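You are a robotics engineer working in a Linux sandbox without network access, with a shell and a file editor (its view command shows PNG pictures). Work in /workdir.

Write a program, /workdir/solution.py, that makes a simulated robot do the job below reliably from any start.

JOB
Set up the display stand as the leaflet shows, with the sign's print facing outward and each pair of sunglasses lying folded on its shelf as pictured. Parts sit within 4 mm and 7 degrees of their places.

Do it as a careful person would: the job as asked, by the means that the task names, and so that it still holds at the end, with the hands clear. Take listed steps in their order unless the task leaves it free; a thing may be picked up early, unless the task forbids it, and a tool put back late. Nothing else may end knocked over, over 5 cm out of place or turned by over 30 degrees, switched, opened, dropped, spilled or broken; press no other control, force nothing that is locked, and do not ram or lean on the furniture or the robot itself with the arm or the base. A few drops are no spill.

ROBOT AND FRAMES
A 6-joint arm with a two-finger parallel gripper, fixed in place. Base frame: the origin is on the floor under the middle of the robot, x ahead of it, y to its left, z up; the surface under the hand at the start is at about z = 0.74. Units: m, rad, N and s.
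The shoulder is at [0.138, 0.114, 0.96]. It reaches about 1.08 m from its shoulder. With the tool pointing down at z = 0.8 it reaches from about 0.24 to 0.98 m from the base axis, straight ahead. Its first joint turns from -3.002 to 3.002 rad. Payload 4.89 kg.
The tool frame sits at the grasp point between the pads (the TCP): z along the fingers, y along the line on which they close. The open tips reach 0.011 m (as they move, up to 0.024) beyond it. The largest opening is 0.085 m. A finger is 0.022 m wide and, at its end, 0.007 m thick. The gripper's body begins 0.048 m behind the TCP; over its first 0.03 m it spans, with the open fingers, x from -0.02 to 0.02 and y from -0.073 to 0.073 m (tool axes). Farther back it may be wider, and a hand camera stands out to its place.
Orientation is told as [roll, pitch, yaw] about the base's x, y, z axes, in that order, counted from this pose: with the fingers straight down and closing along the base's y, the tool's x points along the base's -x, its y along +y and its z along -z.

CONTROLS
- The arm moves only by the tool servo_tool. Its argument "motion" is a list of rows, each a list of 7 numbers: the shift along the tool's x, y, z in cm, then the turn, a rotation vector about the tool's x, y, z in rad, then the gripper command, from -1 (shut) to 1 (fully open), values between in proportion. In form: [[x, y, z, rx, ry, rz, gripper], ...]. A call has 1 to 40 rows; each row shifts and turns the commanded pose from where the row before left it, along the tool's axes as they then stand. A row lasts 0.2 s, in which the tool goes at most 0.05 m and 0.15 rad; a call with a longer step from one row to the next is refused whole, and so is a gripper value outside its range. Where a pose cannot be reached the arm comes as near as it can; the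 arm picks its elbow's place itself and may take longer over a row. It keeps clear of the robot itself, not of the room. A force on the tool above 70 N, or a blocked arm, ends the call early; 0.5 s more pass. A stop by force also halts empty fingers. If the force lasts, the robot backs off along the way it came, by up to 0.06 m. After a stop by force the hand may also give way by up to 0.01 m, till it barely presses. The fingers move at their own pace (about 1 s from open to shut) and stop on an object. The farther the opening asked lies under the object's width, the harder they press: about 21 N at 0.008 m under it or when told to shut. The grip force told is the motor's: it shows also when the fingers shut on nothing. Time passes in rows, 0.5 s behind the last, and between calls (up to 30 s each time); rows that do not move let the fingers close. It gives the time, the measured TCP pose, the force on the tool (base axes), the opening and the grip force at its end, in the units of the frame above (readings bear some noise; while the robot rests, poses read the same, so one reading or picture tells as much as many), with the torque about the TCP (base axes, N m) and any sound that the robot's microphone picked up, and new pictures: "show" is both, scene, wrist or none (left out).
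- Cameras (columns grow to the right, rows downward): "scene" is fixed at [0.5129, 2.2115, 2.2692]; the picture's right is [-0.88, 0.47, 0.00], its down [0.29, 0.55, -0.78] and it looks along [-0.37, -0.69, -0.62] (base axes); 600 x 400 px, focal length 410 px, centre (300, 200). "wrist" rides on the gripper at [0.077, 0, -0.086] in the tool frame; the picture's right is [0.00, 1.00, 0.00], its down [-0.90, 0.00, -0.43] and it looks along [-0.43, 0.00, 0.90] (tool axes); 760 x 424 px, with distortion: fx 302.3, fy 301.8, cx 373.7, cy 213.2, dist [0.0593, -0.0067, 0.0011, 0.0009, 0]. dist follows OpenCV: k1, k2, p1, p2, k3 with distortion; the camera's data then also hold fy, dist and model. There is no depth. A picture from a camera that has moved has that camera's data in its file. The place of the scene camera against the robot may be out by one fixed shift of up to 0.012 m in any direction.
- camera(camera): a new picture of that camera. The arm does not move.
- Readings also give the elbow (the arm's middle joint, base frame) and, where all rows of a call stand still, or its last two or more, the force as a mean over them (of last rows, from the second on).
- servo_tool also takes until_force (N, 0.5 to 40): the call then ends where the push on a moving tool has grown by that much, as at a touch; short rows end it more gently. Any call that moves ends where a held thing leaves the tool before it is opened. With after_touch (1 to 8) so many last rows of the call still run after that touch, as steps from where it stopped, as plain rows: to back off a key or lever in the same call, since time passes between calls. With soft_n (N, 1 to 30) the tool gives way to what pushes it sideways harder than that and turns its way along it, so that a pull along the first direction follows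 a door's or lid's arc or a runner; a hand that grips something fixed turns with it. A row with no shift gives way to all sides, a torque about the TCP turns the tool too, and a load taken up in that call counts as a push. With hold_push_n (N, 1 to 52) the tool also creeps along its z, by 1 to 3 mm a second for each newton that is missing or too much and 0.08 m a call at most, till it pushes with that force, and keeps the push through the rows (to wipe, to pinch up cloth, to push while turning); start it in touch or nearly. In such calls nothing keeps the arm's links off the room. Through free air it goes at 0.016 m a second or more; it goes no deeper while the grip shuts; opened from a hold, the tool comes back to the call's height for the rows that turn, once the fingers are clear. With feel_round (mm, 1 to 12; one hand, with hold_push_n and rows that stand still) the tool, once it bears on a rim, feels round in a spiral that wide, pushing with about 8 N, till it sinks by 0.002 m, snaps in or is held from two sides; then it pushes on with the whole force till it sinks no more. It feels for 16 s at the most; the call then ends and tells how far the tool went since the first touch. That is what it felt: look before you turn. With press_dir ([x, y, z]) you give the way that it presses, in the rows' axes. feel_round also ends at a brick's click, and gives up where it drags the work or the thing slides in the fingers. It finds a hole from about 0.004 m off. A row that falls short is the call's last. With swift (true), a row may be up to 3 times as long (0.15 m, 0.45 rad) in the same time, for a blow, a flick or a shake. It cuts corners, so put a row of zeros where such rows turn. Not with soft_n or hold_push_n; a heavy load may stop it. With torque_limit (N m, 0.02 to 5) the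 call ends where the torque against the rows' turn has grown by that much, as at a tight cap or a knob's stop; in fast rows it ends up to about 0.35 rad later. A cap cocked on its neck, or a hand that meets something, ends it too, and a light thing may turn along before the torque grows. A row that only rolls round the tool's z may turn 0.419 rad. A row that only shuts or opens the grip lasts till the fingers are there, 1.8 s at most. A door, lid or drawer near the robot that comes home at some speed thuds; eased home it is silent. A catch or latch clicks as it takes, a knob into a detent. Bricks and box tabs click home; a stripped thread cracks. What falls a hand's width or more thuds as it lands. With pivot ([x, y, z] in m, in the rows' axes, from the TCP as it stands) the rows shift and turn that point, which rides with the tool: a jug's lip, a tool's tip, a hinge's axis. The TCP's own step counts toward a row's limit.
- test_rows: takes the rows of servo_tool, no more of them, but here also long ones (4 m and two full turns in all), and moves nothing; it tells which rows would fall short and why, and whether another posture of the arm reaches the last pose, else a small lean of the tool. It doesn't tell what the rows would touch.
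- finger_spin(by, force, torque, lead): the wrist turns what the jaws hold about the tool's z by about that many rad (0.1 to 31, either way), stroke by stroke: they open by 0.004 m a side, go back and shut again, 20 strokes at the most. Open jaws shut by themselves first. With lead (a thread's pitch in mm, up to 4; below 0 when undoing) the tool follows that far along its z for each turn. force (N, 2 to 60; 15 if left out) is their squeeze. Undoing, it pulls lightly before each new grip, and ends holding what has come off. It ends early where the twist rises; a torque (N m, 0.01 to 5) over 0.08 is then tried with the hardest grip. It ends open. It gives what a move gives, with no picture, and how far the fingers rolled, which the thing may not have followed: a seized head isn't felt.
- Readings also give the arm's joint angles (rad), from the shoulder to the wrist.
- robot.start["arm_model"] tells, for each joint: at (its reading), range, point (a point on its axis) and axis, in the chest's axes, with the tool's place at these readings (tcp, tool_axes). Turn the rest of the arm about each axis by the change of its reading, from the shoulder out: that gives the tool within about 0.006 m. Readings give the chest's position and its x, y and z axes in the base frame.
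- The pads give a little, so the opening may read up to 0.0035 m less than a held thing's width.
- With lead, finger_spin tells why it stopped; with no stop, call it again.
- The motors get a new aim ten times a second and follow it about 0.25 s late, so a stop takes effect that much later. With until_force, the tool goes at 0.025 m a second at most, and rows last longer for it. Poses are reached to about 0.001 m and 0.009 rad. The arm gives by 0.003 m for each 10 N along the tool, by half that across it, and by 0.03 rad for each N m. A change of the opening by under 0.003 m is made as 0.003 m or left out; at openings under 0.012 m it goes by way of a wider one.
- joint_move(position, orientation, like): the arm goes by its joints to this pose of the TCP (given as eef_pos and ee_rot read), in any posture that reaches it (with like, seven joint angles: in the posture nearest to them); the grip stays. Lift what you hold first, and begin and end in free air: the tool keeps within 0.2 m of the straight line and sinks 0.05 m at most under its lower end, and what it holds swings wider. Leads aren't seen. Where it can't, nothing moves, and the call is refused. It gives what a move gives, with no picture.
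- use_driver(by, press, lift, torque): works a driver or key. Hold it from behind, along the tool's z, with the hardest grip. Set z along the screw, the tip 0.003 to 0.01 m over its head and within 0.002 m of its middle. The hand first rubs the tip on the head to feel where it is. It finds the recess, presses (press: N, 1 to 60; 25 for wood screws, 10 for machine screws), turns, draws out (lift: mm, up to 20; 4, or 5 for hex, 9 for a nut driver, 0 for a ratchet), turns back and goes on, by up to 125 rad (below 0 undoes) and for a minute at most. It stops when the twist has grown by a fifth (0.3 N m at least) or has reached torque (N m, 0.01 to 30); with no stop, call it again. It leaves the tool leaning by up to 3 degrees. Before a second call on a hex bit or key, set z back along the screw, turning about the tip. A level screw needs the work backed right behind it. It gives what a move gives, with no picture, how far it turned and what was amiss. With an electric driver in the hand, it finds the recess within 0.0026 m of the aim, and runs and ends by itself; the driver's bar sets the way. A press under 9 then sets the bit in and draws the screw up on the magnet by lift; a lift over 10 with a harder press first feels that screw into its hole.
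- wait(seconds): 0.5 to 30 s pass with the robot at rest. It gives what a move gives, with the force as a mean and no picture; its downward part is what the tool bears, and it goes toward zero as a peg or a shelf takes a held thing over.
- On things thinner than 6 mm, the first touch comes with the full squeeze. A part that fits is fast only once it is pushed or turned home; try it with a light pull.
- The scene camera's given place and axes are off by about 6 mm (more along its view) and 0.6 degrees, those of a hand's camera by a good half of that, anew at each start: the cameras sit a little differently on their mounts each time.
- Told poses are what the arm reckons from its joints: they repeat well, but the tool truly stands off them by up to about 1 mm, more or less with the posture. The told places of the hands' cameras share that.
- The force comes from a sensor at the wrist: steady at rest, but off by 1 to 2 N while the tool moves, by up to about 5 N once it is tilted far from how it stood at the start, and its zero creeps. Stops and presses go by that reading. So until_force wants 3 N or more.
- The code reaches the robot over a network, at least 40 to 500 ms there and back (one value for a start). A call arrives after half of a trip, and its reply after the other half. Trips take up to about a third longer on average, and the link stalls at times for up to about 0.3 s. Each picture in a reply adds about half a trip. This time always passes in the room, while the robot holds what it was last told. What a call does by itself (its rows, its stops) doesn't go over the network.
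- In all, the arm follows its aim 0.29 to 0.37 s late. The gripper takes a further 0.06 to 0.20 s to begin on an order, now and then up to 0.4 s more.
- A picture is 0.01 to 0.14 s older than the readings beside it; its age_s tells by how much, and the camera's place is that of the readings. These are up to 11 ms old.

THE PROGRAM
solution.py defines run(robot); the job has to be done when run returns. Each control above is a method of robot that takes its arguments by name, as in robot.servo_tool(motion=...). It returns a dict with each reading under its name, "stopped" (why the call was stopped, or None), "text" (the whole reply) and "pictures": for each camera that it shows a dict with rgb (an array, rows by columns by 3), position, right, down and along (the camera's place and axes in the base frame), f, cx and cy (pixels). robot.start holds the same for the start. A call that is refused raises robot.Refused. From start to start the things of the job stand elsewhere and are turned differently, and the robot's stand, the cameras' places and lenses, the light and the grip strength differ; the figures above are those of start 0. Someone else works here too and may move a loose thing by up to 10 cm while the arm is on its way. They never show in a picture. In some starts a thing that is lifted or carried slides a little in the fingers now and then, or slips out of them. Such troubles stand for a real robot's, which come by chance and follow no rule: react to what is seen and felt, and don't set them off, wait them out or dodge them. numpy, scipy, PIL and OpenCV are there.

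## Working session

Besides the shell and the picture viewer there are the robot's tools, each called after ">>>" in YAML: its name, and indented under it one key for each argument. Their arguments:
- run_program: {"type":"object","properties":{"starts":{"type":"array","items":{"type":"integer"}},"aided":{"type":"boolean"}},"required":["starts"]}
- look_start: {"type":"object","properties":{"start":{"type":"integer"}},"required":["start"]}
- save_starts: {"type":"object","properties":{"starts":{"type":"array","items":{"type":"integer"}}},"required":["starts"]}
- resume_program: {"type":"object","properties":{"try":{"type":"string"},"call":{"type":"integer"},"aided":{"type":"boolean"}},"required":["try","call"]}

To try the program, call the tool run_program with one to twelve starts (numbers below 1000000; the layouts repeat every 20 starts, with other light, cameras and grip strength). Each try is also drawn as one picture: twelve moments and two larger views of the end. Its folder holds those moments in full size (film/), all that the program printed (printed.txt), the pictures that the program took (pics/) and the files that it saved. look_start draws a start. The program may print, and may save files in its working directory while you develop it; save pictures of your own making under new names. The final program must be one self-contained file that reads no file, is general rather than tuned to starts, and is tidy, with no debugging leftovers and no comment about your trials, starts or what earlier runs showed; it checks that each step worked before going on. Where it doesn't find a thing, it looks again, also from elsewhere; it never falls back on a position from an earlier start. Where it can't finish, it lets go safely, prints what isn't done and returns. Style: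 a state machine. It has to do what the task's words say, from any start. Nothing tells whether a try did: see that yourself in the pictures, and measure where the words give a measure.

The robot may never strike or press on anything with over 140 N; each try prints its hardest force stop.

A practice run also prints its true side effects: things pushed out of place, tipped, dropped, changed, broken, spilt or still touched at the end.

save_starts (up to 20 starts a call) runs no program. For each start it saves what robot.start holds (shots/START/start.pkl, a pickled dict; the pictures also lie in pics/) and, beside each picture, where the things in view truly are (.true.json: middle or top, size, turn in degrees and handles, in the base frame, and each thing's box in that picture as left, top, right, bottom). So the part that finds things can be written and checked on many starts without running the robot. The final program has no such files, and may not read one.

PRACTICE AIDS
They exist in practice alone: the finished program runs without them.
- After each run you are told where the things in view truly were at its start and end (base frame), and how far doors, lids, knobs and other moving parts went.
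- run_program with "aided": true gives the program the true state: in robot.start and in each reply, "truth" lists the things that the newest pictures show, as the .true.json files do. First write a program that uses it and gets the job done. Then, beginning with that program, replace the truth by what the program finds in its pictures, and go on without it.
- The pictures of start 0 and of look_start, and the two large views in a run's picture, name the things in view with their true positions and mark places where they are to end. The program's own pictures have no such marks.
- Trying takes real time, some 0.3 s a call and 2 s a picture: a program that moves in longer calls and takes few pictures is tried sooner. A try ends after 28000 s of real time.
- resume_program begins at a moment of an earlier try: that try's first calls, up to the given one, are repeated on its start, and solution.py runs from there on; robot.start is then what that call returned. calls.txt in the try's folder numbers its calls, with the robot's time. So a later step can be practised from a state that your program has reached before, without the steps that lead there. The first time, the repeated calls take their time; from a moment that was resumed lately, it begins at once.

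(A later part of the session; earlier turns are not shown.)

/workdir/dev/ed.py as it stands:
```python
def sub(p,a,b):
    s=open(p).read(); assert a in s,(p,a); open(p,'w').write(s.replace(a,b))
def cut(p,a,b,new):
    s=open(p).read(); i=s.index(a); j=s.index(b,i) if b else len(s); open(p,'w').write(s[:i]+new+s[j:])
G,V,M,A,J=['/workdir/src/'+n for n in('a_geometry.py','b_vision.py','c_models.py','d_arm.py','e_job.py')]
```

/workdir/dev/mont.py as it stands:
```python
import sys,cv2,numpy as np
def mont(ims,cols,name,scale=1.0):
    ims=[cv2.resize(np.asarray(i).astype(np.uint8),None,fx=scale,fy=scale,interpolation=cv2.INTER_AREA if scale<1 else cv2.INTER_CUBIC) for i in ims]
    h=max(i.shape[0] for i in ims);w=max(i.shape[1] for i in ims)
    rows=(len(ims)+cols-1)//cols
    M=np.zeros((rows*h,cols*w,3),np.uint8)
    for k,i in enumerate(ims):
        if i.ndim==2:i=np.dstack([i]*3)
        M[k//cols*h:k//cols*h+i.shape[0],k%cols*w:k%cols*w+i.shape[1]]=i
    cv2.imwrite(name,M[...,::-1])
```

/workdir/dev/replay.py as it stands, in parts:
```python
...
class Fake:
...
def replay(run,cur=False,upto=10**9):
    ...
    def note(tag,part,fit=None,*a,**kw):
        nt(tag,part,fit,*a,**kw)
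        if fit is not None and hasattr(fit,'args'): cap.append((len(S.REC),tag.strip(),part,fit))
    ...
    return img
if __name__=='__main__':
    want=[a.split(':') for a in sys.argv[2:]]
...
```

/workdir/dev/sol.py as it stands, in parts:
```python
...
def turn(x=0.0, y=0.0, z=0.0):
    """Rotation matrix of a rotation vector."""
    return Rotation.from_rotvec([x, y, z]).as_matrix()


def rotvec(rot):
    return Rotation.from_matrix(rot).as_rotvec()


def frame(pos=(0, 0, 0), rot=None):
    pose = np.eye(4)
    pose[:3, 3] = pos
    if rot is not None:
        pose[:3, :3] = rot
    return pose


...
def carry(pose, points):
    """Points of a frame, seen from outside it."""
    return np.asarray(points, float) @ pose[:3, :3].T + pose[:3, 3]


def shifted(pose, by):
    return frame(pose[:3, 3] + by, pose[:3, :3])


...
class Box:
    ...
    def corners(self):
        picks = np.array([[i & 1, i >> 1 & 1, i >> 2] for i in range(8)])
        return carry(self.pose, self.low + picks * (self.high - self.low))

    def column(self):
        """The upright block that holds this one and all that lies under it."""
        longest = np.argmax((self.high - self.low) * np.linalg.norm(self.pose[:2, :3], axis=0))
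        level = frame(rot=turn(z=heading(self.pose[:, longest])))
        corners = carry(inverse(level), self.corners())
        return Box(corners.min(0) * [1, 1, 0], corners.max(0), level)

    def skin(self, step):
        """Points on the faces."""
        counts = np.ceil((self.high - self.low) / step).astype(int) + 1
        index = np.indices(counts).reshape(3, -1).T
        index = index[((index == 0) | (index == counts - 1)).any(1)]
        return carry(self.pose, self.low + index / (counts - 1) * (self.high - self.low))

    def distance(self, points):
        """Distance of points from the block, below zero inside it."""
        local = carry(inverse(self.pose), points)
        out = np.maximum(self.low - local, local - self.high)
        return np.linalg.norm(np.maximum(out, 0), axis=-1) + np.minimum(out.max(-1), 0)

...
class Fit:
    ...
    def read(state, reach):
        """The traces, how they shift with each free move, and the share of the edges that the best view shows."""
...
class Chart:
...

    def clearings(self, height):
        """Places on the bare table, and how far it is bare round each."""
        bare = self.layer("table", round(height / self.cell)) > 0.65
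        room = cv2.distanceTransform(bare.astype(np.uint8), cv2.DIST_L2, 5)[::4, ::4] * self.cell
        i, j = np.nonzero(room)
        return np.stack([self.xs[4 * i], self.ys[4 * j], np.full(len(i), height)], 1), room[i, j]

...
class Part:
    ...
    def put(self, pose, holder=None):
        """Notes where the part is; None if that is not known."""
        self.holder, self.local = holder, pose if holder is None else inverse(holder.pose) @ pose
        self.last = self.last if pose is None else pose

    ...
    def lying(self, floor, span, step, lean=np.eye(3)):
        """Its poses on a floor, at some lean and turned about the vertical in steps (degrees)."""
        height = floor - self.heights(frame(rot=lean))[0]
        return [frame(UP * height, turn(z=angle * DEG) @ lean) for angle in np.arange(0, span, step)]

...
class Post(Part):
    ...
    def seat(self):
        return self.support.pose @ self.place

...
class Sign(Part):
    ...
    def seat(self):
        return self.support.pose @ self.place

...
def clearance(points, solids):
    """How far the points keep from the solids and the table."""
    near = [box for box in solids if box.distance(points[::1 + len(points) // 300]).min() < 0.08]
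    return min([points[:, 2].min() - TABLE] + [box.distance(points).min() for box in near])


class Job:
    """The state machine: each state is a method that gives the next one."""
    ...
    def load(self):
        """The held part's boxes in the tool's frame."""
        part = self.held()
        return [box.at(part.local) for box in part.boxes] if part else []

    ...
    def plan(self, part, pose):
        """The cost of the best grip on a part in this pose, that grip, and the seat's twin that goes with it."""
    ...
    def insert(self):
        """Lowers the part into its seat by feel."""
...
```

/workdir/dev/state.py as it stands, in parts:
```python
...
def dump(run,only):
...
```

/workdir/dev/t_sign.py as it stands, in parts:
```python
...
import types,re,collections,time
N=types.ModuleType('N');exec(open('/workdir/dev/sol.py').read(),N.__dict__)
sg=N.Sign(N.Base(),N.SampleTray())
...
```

View /workdir/dev/b.png

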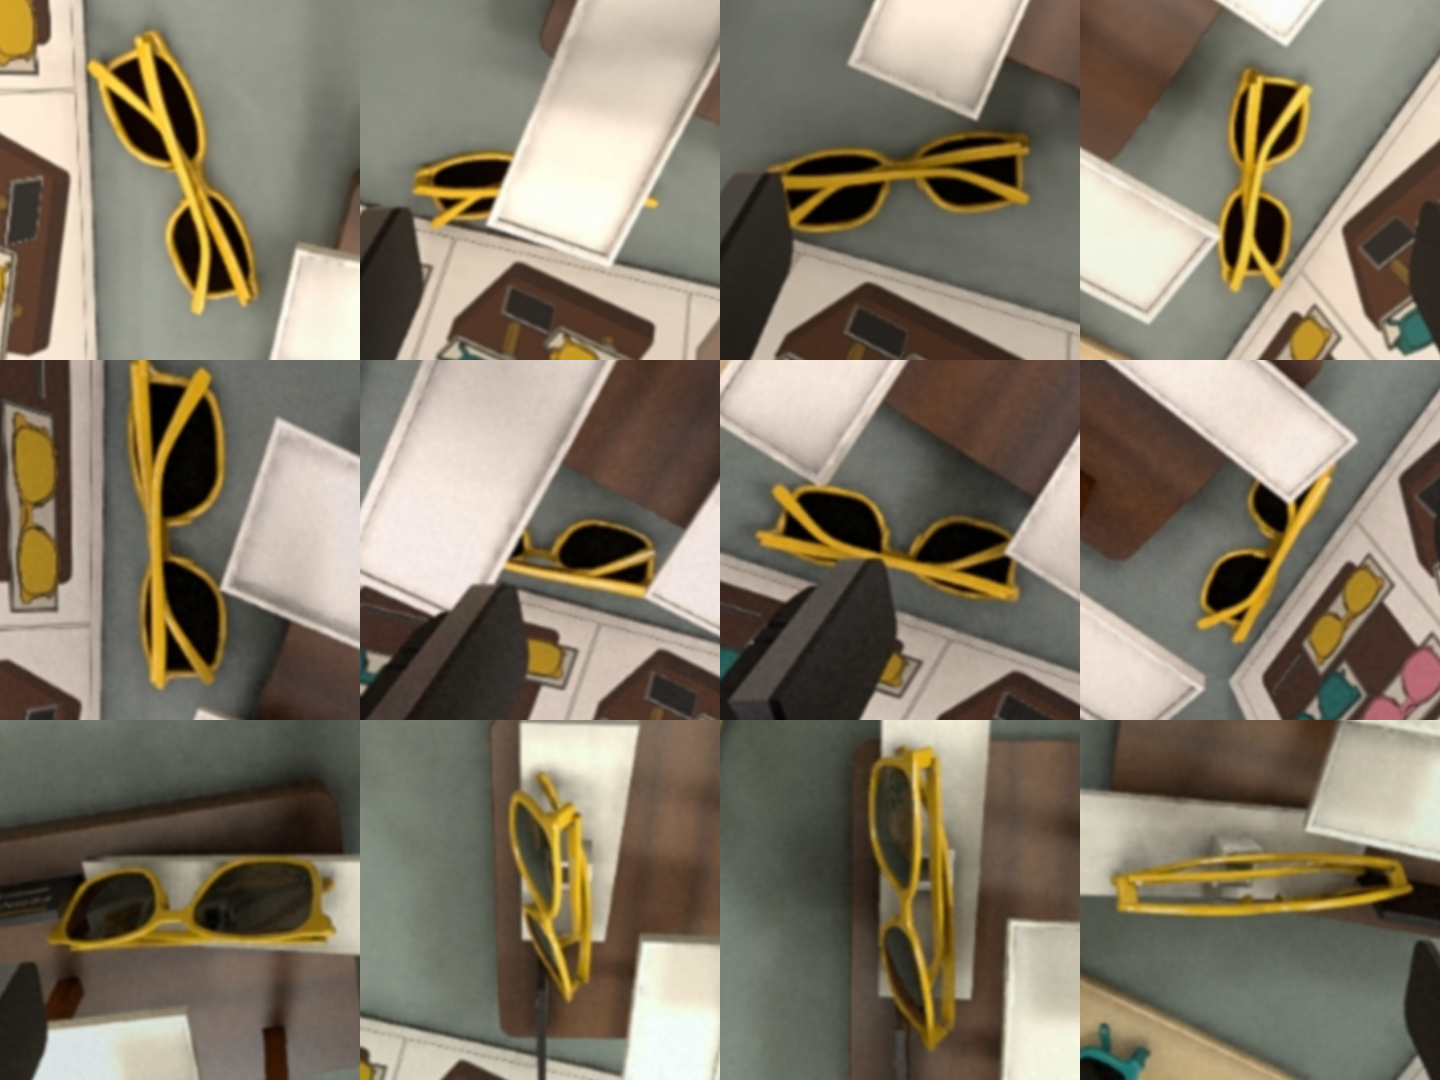

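```bash
cd /workdir && ls shots | head -30; python3 - <<'P'
import json,glob
for n in (1,):
    for f in sorted(glob.glob(f'/workdir/shots/{n}/pics/*.true.json')):
        d=json.load(open(f)); print(f, [ (t['name'],t['centre'],t.get('yaw')) for t in (d if isinstance(d,list) else d.get('things',d))][:30])
P
cat dev/t_plan.py; ls runs | tr '\n' ' '
```

```text
0
1
10
11
12
13
14
15
16
17
18
19
2
3
4
5
6
7
8
9
/workdir/shots/1/pics/000_scene.true.json [('walnut display base', [0.521, -0.223, 0.754], 126.0), ('short brass post', [0.734, 0.069, 0.77], -134.0), ('white display shelf', [0.647, -0.02, 0.756], -134.0), ('yellow sunglasses', [0.363, -0.536, 0.763], -145.0), ('medium brass post', [0.794, 0.011, 0.787], -134.0), ('white display shelf', [0.707, -0.078, 0.756], -134.0), ('teal sunglasses', [0.317, -0.469, 0.765], -145.0), ('tall brass post', [0.853, -0.046, 0.805], -134.0), ('white display shelf', [0.766, -0.136, 0.756], -134.0), ('pink sunglasses', [0.268, -0.4, 0.763], -145.0), ('black name sign', [0.216, -0.538, 0.776], 125.0), ('post tray', [0.727, -0.057, 0.751], -134.0), ('display leaflet', [0.693, -0.513, 0.873], -137.0)]
/workdir/shots/1/pics/000_wrist.true.json [('walnut display base', [0.521, -0.223, 0.754], 126.0), ('short brass post', [0.734, 0.069, 0.77], -134.0), ('white display shelf', [0.647, -0.02, 0.756], -134.0), ('yellow sunglasses', [0.363, -0.536, 0.763], -145.0), ('medium brass post', [0.794, 0.011, 0.787], -134.0), ('white display shelf', [0.707, -0.078, 0.756], -134.0), ('teal sunglasses', [0.317, -0.469, 0.765], -145.0), ('tall brass post', [0.853, -0.046, 0.805], -134.0), ('white display shelf', [0.766, -0.136, 0.756], -134.0), ('pink sunglasses', [0.268, -0.4, 0.763], -145.0), ('black name sign', [0.216, -0.538, 0.776], 125.0), ('post tray',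 [0.727, -0.057, 0.751], -134.0), ('display leaflet', [0.693, -0.513, 0.873], -137.0)]
from loc import *
for name in sys.argv[1:]:
  job,views,st=load(name)
  for part in (job.posts[0],job.posts[2],job.sign,job.shelves[0],job.glasses[0],job.glasses[1]):
    job.part=part; old=part.holder,part.local
    if part.support is not job.base and part.support.pose is None: continue
    for way in part.falls:
      for g in {g.lands:g for g in way.grips[::-1]}.values():
        job.grip=g;part.holder=job.arm;part.local=S.inverse(g.pose);t=time.time()
        rest=job.plan_landing();dt=time.time()-t
        land=max(job.cost(p,g.release,job.solids(part)) for p in g.landing(rest,part.local))
        c,g2,_=job.plan(part,rest)
        print(part.name,'from %.0f'%(S.rotvec(way.lean)[0]/S.DEG),'to',g.lands,rest[:2,3].round(2),'land %.1f next %.1f'%(land,c),g2.lands,'%.1fs'%dt)
    part.holder,part.local=old
002_start1 003_start1 004_start1 005_start1 006_start1 007_start1 008_start1 009_start103 009_start12 009_start122 009_start139 009_start15 009_start153 009_start4 009_start8 010_start1 011_start1 011_start8 012_start0 012_start1 012_start2 012_start3 013_start2 013_start3 013_start5 013_start6 013_start7 013_start9 014_start10 014_start2 014_start3 015_start11 015_start13 015_start14 015_start16 015_start17 015_start18 015_start19 015_start30 016_start11 016_start18 017_start1 018_start1 019_start1 020_start1 021_start1 022_start1 023_start12 023_start15 023_start4 024_start20 024_start21 024_start22 024_start23 024_start24 024_start25 024_start26 024_start27 024_start28 024_start29 025_start27 026_start31 026_start32 026_start33 026_start34 026_start35 026_start36 026_start37 026_start38 
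```

```bash
cd /workdir && cat > dev/mk_layouts.py <<'P'
from replay import *
import sys
for run in sys.argv[1:]:
    S,job,cap=replay(run,True,27)
    st=dict(walls=job.arm.walls,clearings=job.clearings,things={t.name:t.pose for t in [job.base,job.leaflet]+job.trays+job.parts})
    print(run,[k for k,v in st['things'].items() if v is None],flush=True)
    os.makedirs('/workdir/dev/layouts',exist_ok=True);pickle.dump(st,open(f'/workdir/dev/layouts/{run}.pkl','wb'))
P
(for r in 024_start2{0,1,2,3,4,5,6,7,8}; do python3 dev/mk_layouts.py $r; done > /tmp/l1.txt 2>&1 & for r in 024_start29 026_start3{1,2,3,4,5,6,7,8}; do python3 dev/mk_layouts.py $r; done > /tmp/l2.txt 2>&1; wait); cat /tmp/l1.txt /tmp/l2.txt
cat > dev/mc.py <<'P'
"""mc.py KIND N - share of random landing poses for which a grip is planned"""
import sys,glob,pickle,types,collections,time,numpy as np
S=types.ModuleType('S');exec(open('/workdir/dev/sol.py').read()+'\ndef note(*a,**k): pass',S.__dict__)
np.set_printoptions(suppress=True,precision=3)
class R: start=dict(eef_pos=[.4,0,1.],ee_rot=[0,0,0],grip_width=.085)
def layout(f):
    st=pickle.load(open(f,'rb'));job=S.Job(R());job.arm.walls=st['walls'];job.clearings=st['clearings']
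    for t in [job.base,job.leaflet]+job.trays+job.parts: t.put(st['things'][t.name])
    return job
def cases(kind,N):
    rng=np.random.default_rng(1)
    for f in sorted(glob.glob('/workdir/dev/layouts/*.pkl')):
        job=layout(f)
        for part in job.parts:
            job.part=part;home=part.pose
            if type(part).__name__==kind:
                solids=job.solids(part);skin=np.concatenate([b.skin(.005) for b in part.boxes])
                for way in [part,*part.falls]:
                    for _ in range(N):
                        s=rng.uniform();mid=home[:3,3]*(1-s)+part.seat()[:3,3]*s
                        for k in range(200):
                            p=mid+rng.normal(0,.03+.0003*k,3)
                            tops=[b.corners()[:,2].max() for b in job.base.solids()+[t.solids()[0] for t in job.trays] if b.column().distance(np.array([*p[:2],.74]))<0]
                            pose=S.shifted(S.frame(rot=S.turn(z=rng.uniform(0,6.283)))@part.lying(max(tops+[.74]),1,5,way.lean)[0],p*[1,1,0])
                            if S.clearance(S.carry(pose,skin),solids)>-.001: break
                        else: continue
                        part.put(pose);yield f[-11:-4],job,part,way
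            part.put(part.seat(),job.base)
if __name__=='__main__':
    D=collections.defaultdict(list);t=time.time();bad=[]
    for f,job,part,way in cases(sys.argv[1],int(sys.argv[2])):
        c,g,_=job.plan(part,part.pose);roll=round(S.rotvec(way.lean)[0]/S.DEG);D[roll].append(c)
        if c>20: bad.append((f,part.name,roll,part.pose,c))
    for k,v in D.items(): v=np.array(v);print(sys.argv[1],k,len(v),'>20: %.2f  >12: %.2f  >8: %.2f'%((v>20).mean(),(v>12).mean(),(v>8).mean()))
    print('%.0fs'%(time.time()-t));pickle.dump(bad,open(f'/tmp/bad_{sys.argv[1]}.pkl','wb'))
P
(python3 dev/mc.py Glasses 3 > /tmp/m1.txt; python3 dev/mc.py Sign 4 >> /tmp/m1.txt) & (python3 dev/mc.py Shelf 3 > /tmp/m2.txt;python3 dev/mc.py Post 3 >> /tmp/m2.txt) ; wait; cat /tmp/m1.txt /tmp/m2.txt
```

```text
024_start20 []
024_start21 []
024_start22 []
024_start23 []
024_start24 []
024_start25 []
024_start26 []
024_start27 []
024_start28 []
024_start29 []
026_start31 []
026_start32 []
026_start33 []
026_start34 []
026_start35 []
026_start36 []
026_start37 []
026_start38 []
Glasses 0 162 >20: 0.41  >12: 0.43  >8: 0.43
Glasses 161 162 >20: 0.44  >12: 0.46  >8: 0.49
Glasses 65 162 >20: 0.40  >12: 0.41  >8: 0.42
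Glasses -97 162 >20: 0.41  >12: 0.42  >8: 0.42
47s
Sign 0 72 >20: 0.06  >12: 0.06  >8: 0.06
Sign 180 72 >20: 0.47  >12: 0.51  >8: 0.53
Sign -90 72 >20: 0.03  >12: 0.04  >8: 0.06
Sign 90 72 >20: 0.03  >12: 0.04  >8: 0.06
20s
Shelf 0 162 >20: 0.05  >12: 0.05  >8: 0.06
Shelf 45 162 >20: 1.00  >12: 1.00  >8: 1.00
Shelf -45 162 >20: 1.00  >12: 1.00  >8: 1.00
Shelf 180 162 >20: 0.18  >12: 0.23  >8: 0.23
50s
Post 0 162 >20: 0.00  >12: 0.00  >8: 0.00
Post 90 162 >20: 0.31  >12: 0.38  >8: 0.43
25s
```

```bash
cd /workdir && python3 - <<'P'
import sys; sys.path.insert(0,'dev')
from ed import *
sub('/workdir/dev/mc.py',"if S.clearance(S.carry(pose,skin),solids)>-.001: break","if S.clearance(S.carry(pose,skin),solids)>-.001 and min([1]+[b.column().distance(S.carry(pose,skin)).min() for s in job.shelves if s.holder for b in s.solids()])>-.006: break")
P
cat > dev/mc_map.py <<'P'
import sys,pickle,cv2
from mc import *
from mont import mont
bad=pickle.load(open(f'/tmp/bad_{sys.argv[1]}.pkl','rb'))
if len(sys.argv)>2: bad=[b for b in bad if str(b[2]) in sys.argv[2:]]
rng=np.random.default_rng(0);ims=[]
for i in rng.permutation(len(bad))[:20]:
    f,name,roll,pose,c=bad[i];job=layout(glob.glob(f'/workdir/dev/layouts/*{f}.pkl')[0])
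    for p in job.parts:
        if p.name==name: break
        p.put(p.seat(),job.base)
    p.put(pose);im=np.full((360,360,3),255,np.uint8)
    def draw(b,col,th=1): cv2.polylines(im,[cv2.convexHull(((b.corners()[:,:2]-pose[:2,3])[:,::-1]*-900+180).astype(np.int32))],True,col,th)
    for b in job.solids(p): z=b.corners()[:,2].max();draw(b,(0,0,int(np.clip((z-.76)*2000,0,255))) if z>.77 else (170,170,170))
    for b in p.solids(): draw(b,(255,0,0),2)
    cv2.putText(im,f'{i} {f[-2:]} {name[:6]} r{roll} z{pose[2,3]:.3f} c{c:.0f}',(4,16),0,.5,(0,120,0),1);cv2.rectangle(im,(0,0),(359,359),(0,0,0));ims.append(im)
mont(ims,5,'/workdir/dev/b.png')
P
(python3 dev/mc.py Glasses 3 > /tmp/m1.txt) & (python3 dev/mc.py Shelf 3 > /tmp/m2.txt) ; wait; cat /tmp/m1.txt /tmp/m2.txt; python3 dev/mc_map.py Glasses
```

```text
Glasses 0 162 >20: 0.22  >12: 0.24  >8: 0.27
Glasses 161 162 >20: 0.24  >12: 0.31  >8: 0.35
Glasses 65 162 >20: 0.20  >12: 0.24  >8: 0.27
Glasses -97 161 >20: 0.23  >12: 0.25  >8: 0.27
87s
Shelf 0 162 >20: 0.01  >12: 0.02  >8: 0.02
Shelf 45 162 >20: 1.00  >12: 1.00  >8: 1.00
Shelf -45 162 >20: 1.00  >12: 1.00  >8: 1.00
Shelf 180 162 >20: 0.15  >12: 0.22  >8: 0.23
54s
```

View /workdir/dev/b.png

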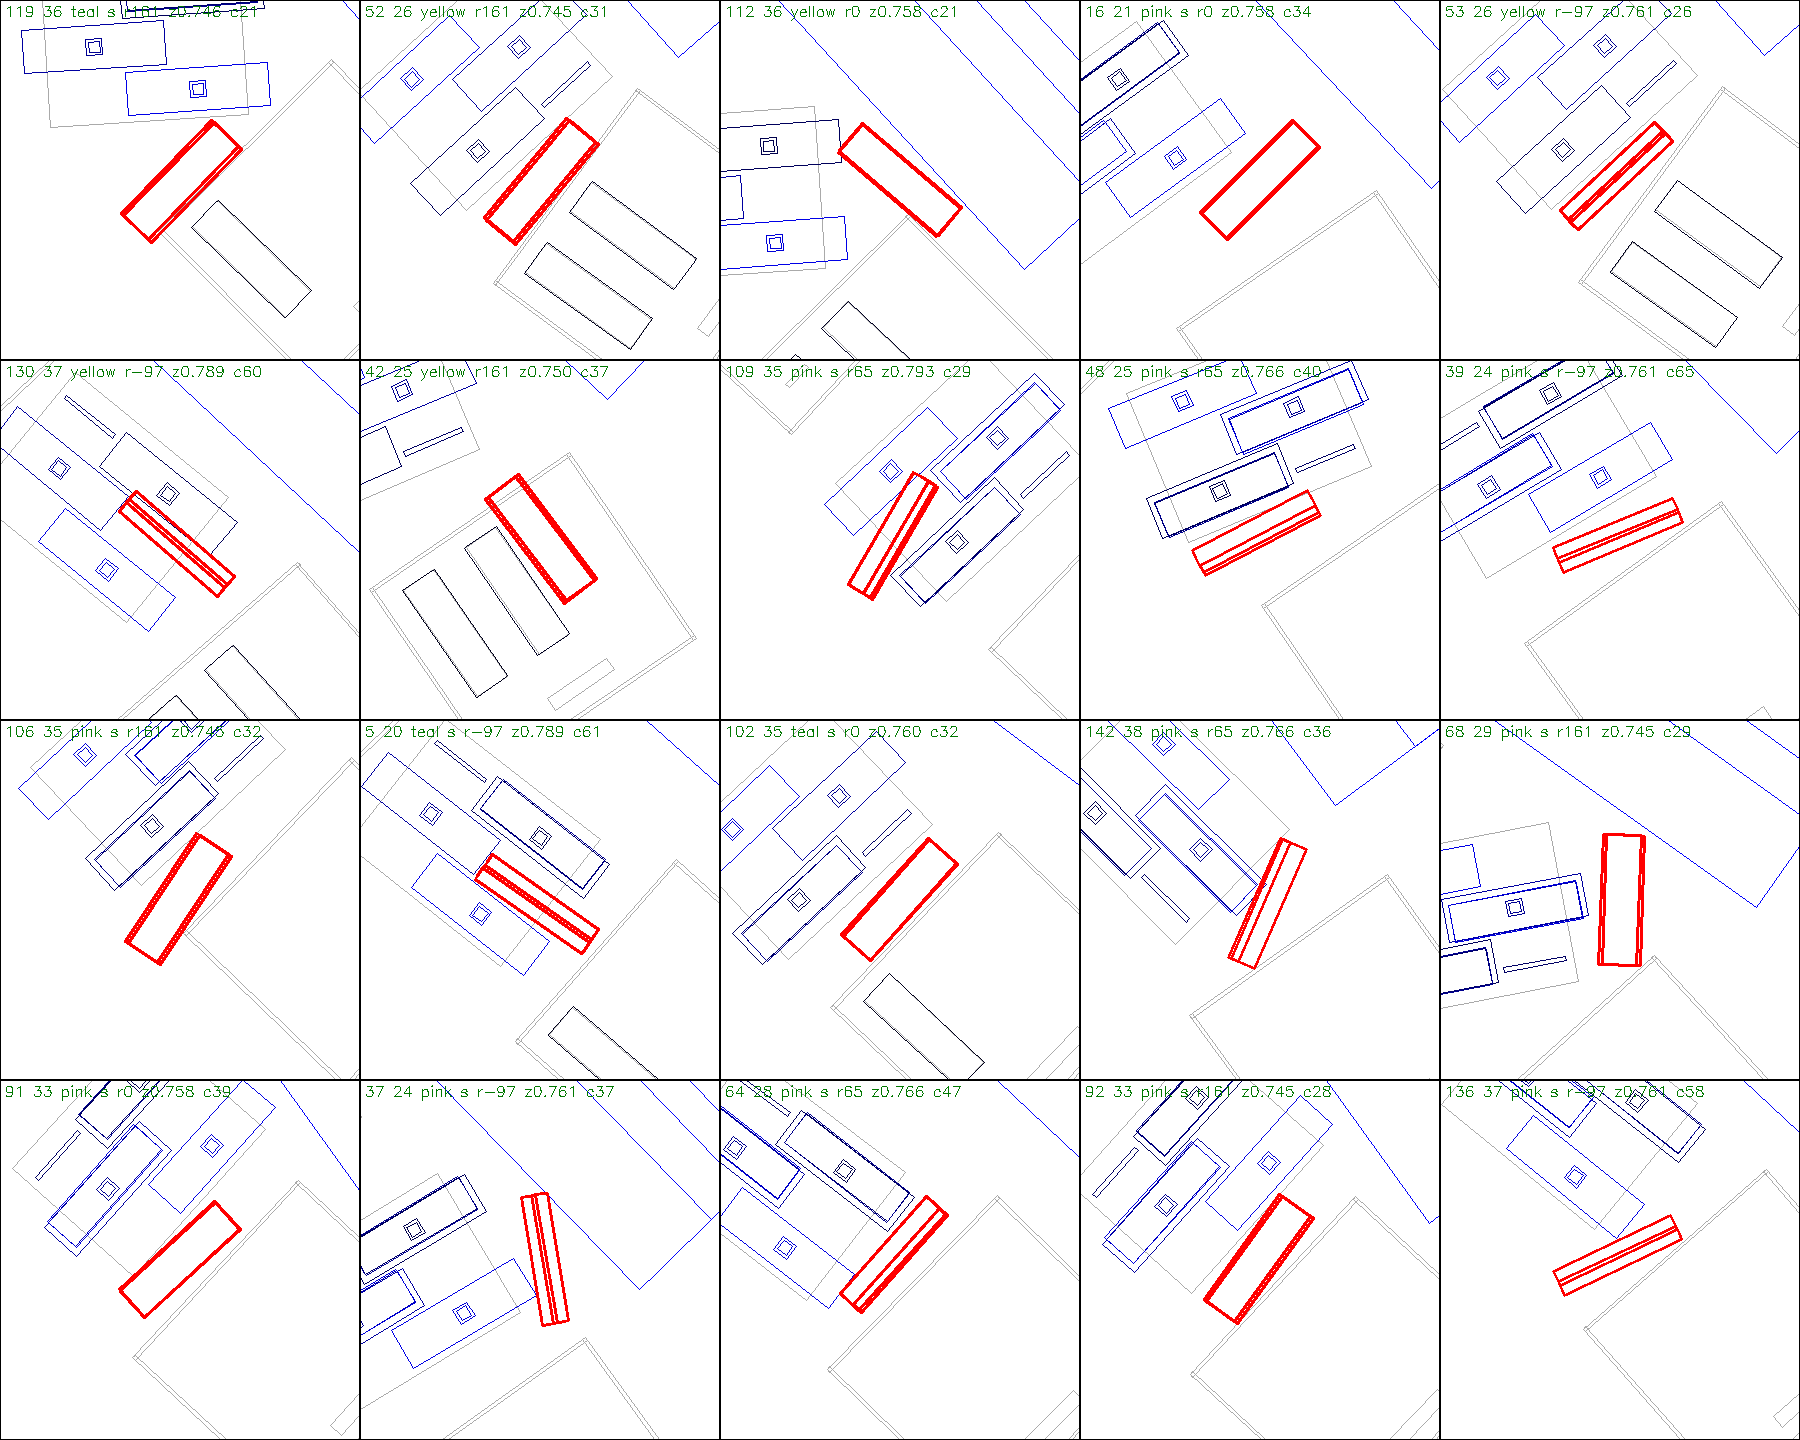

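```bash
cd /workdir && python3 dev/mc_map.py Post
```

```text
(no output)
```

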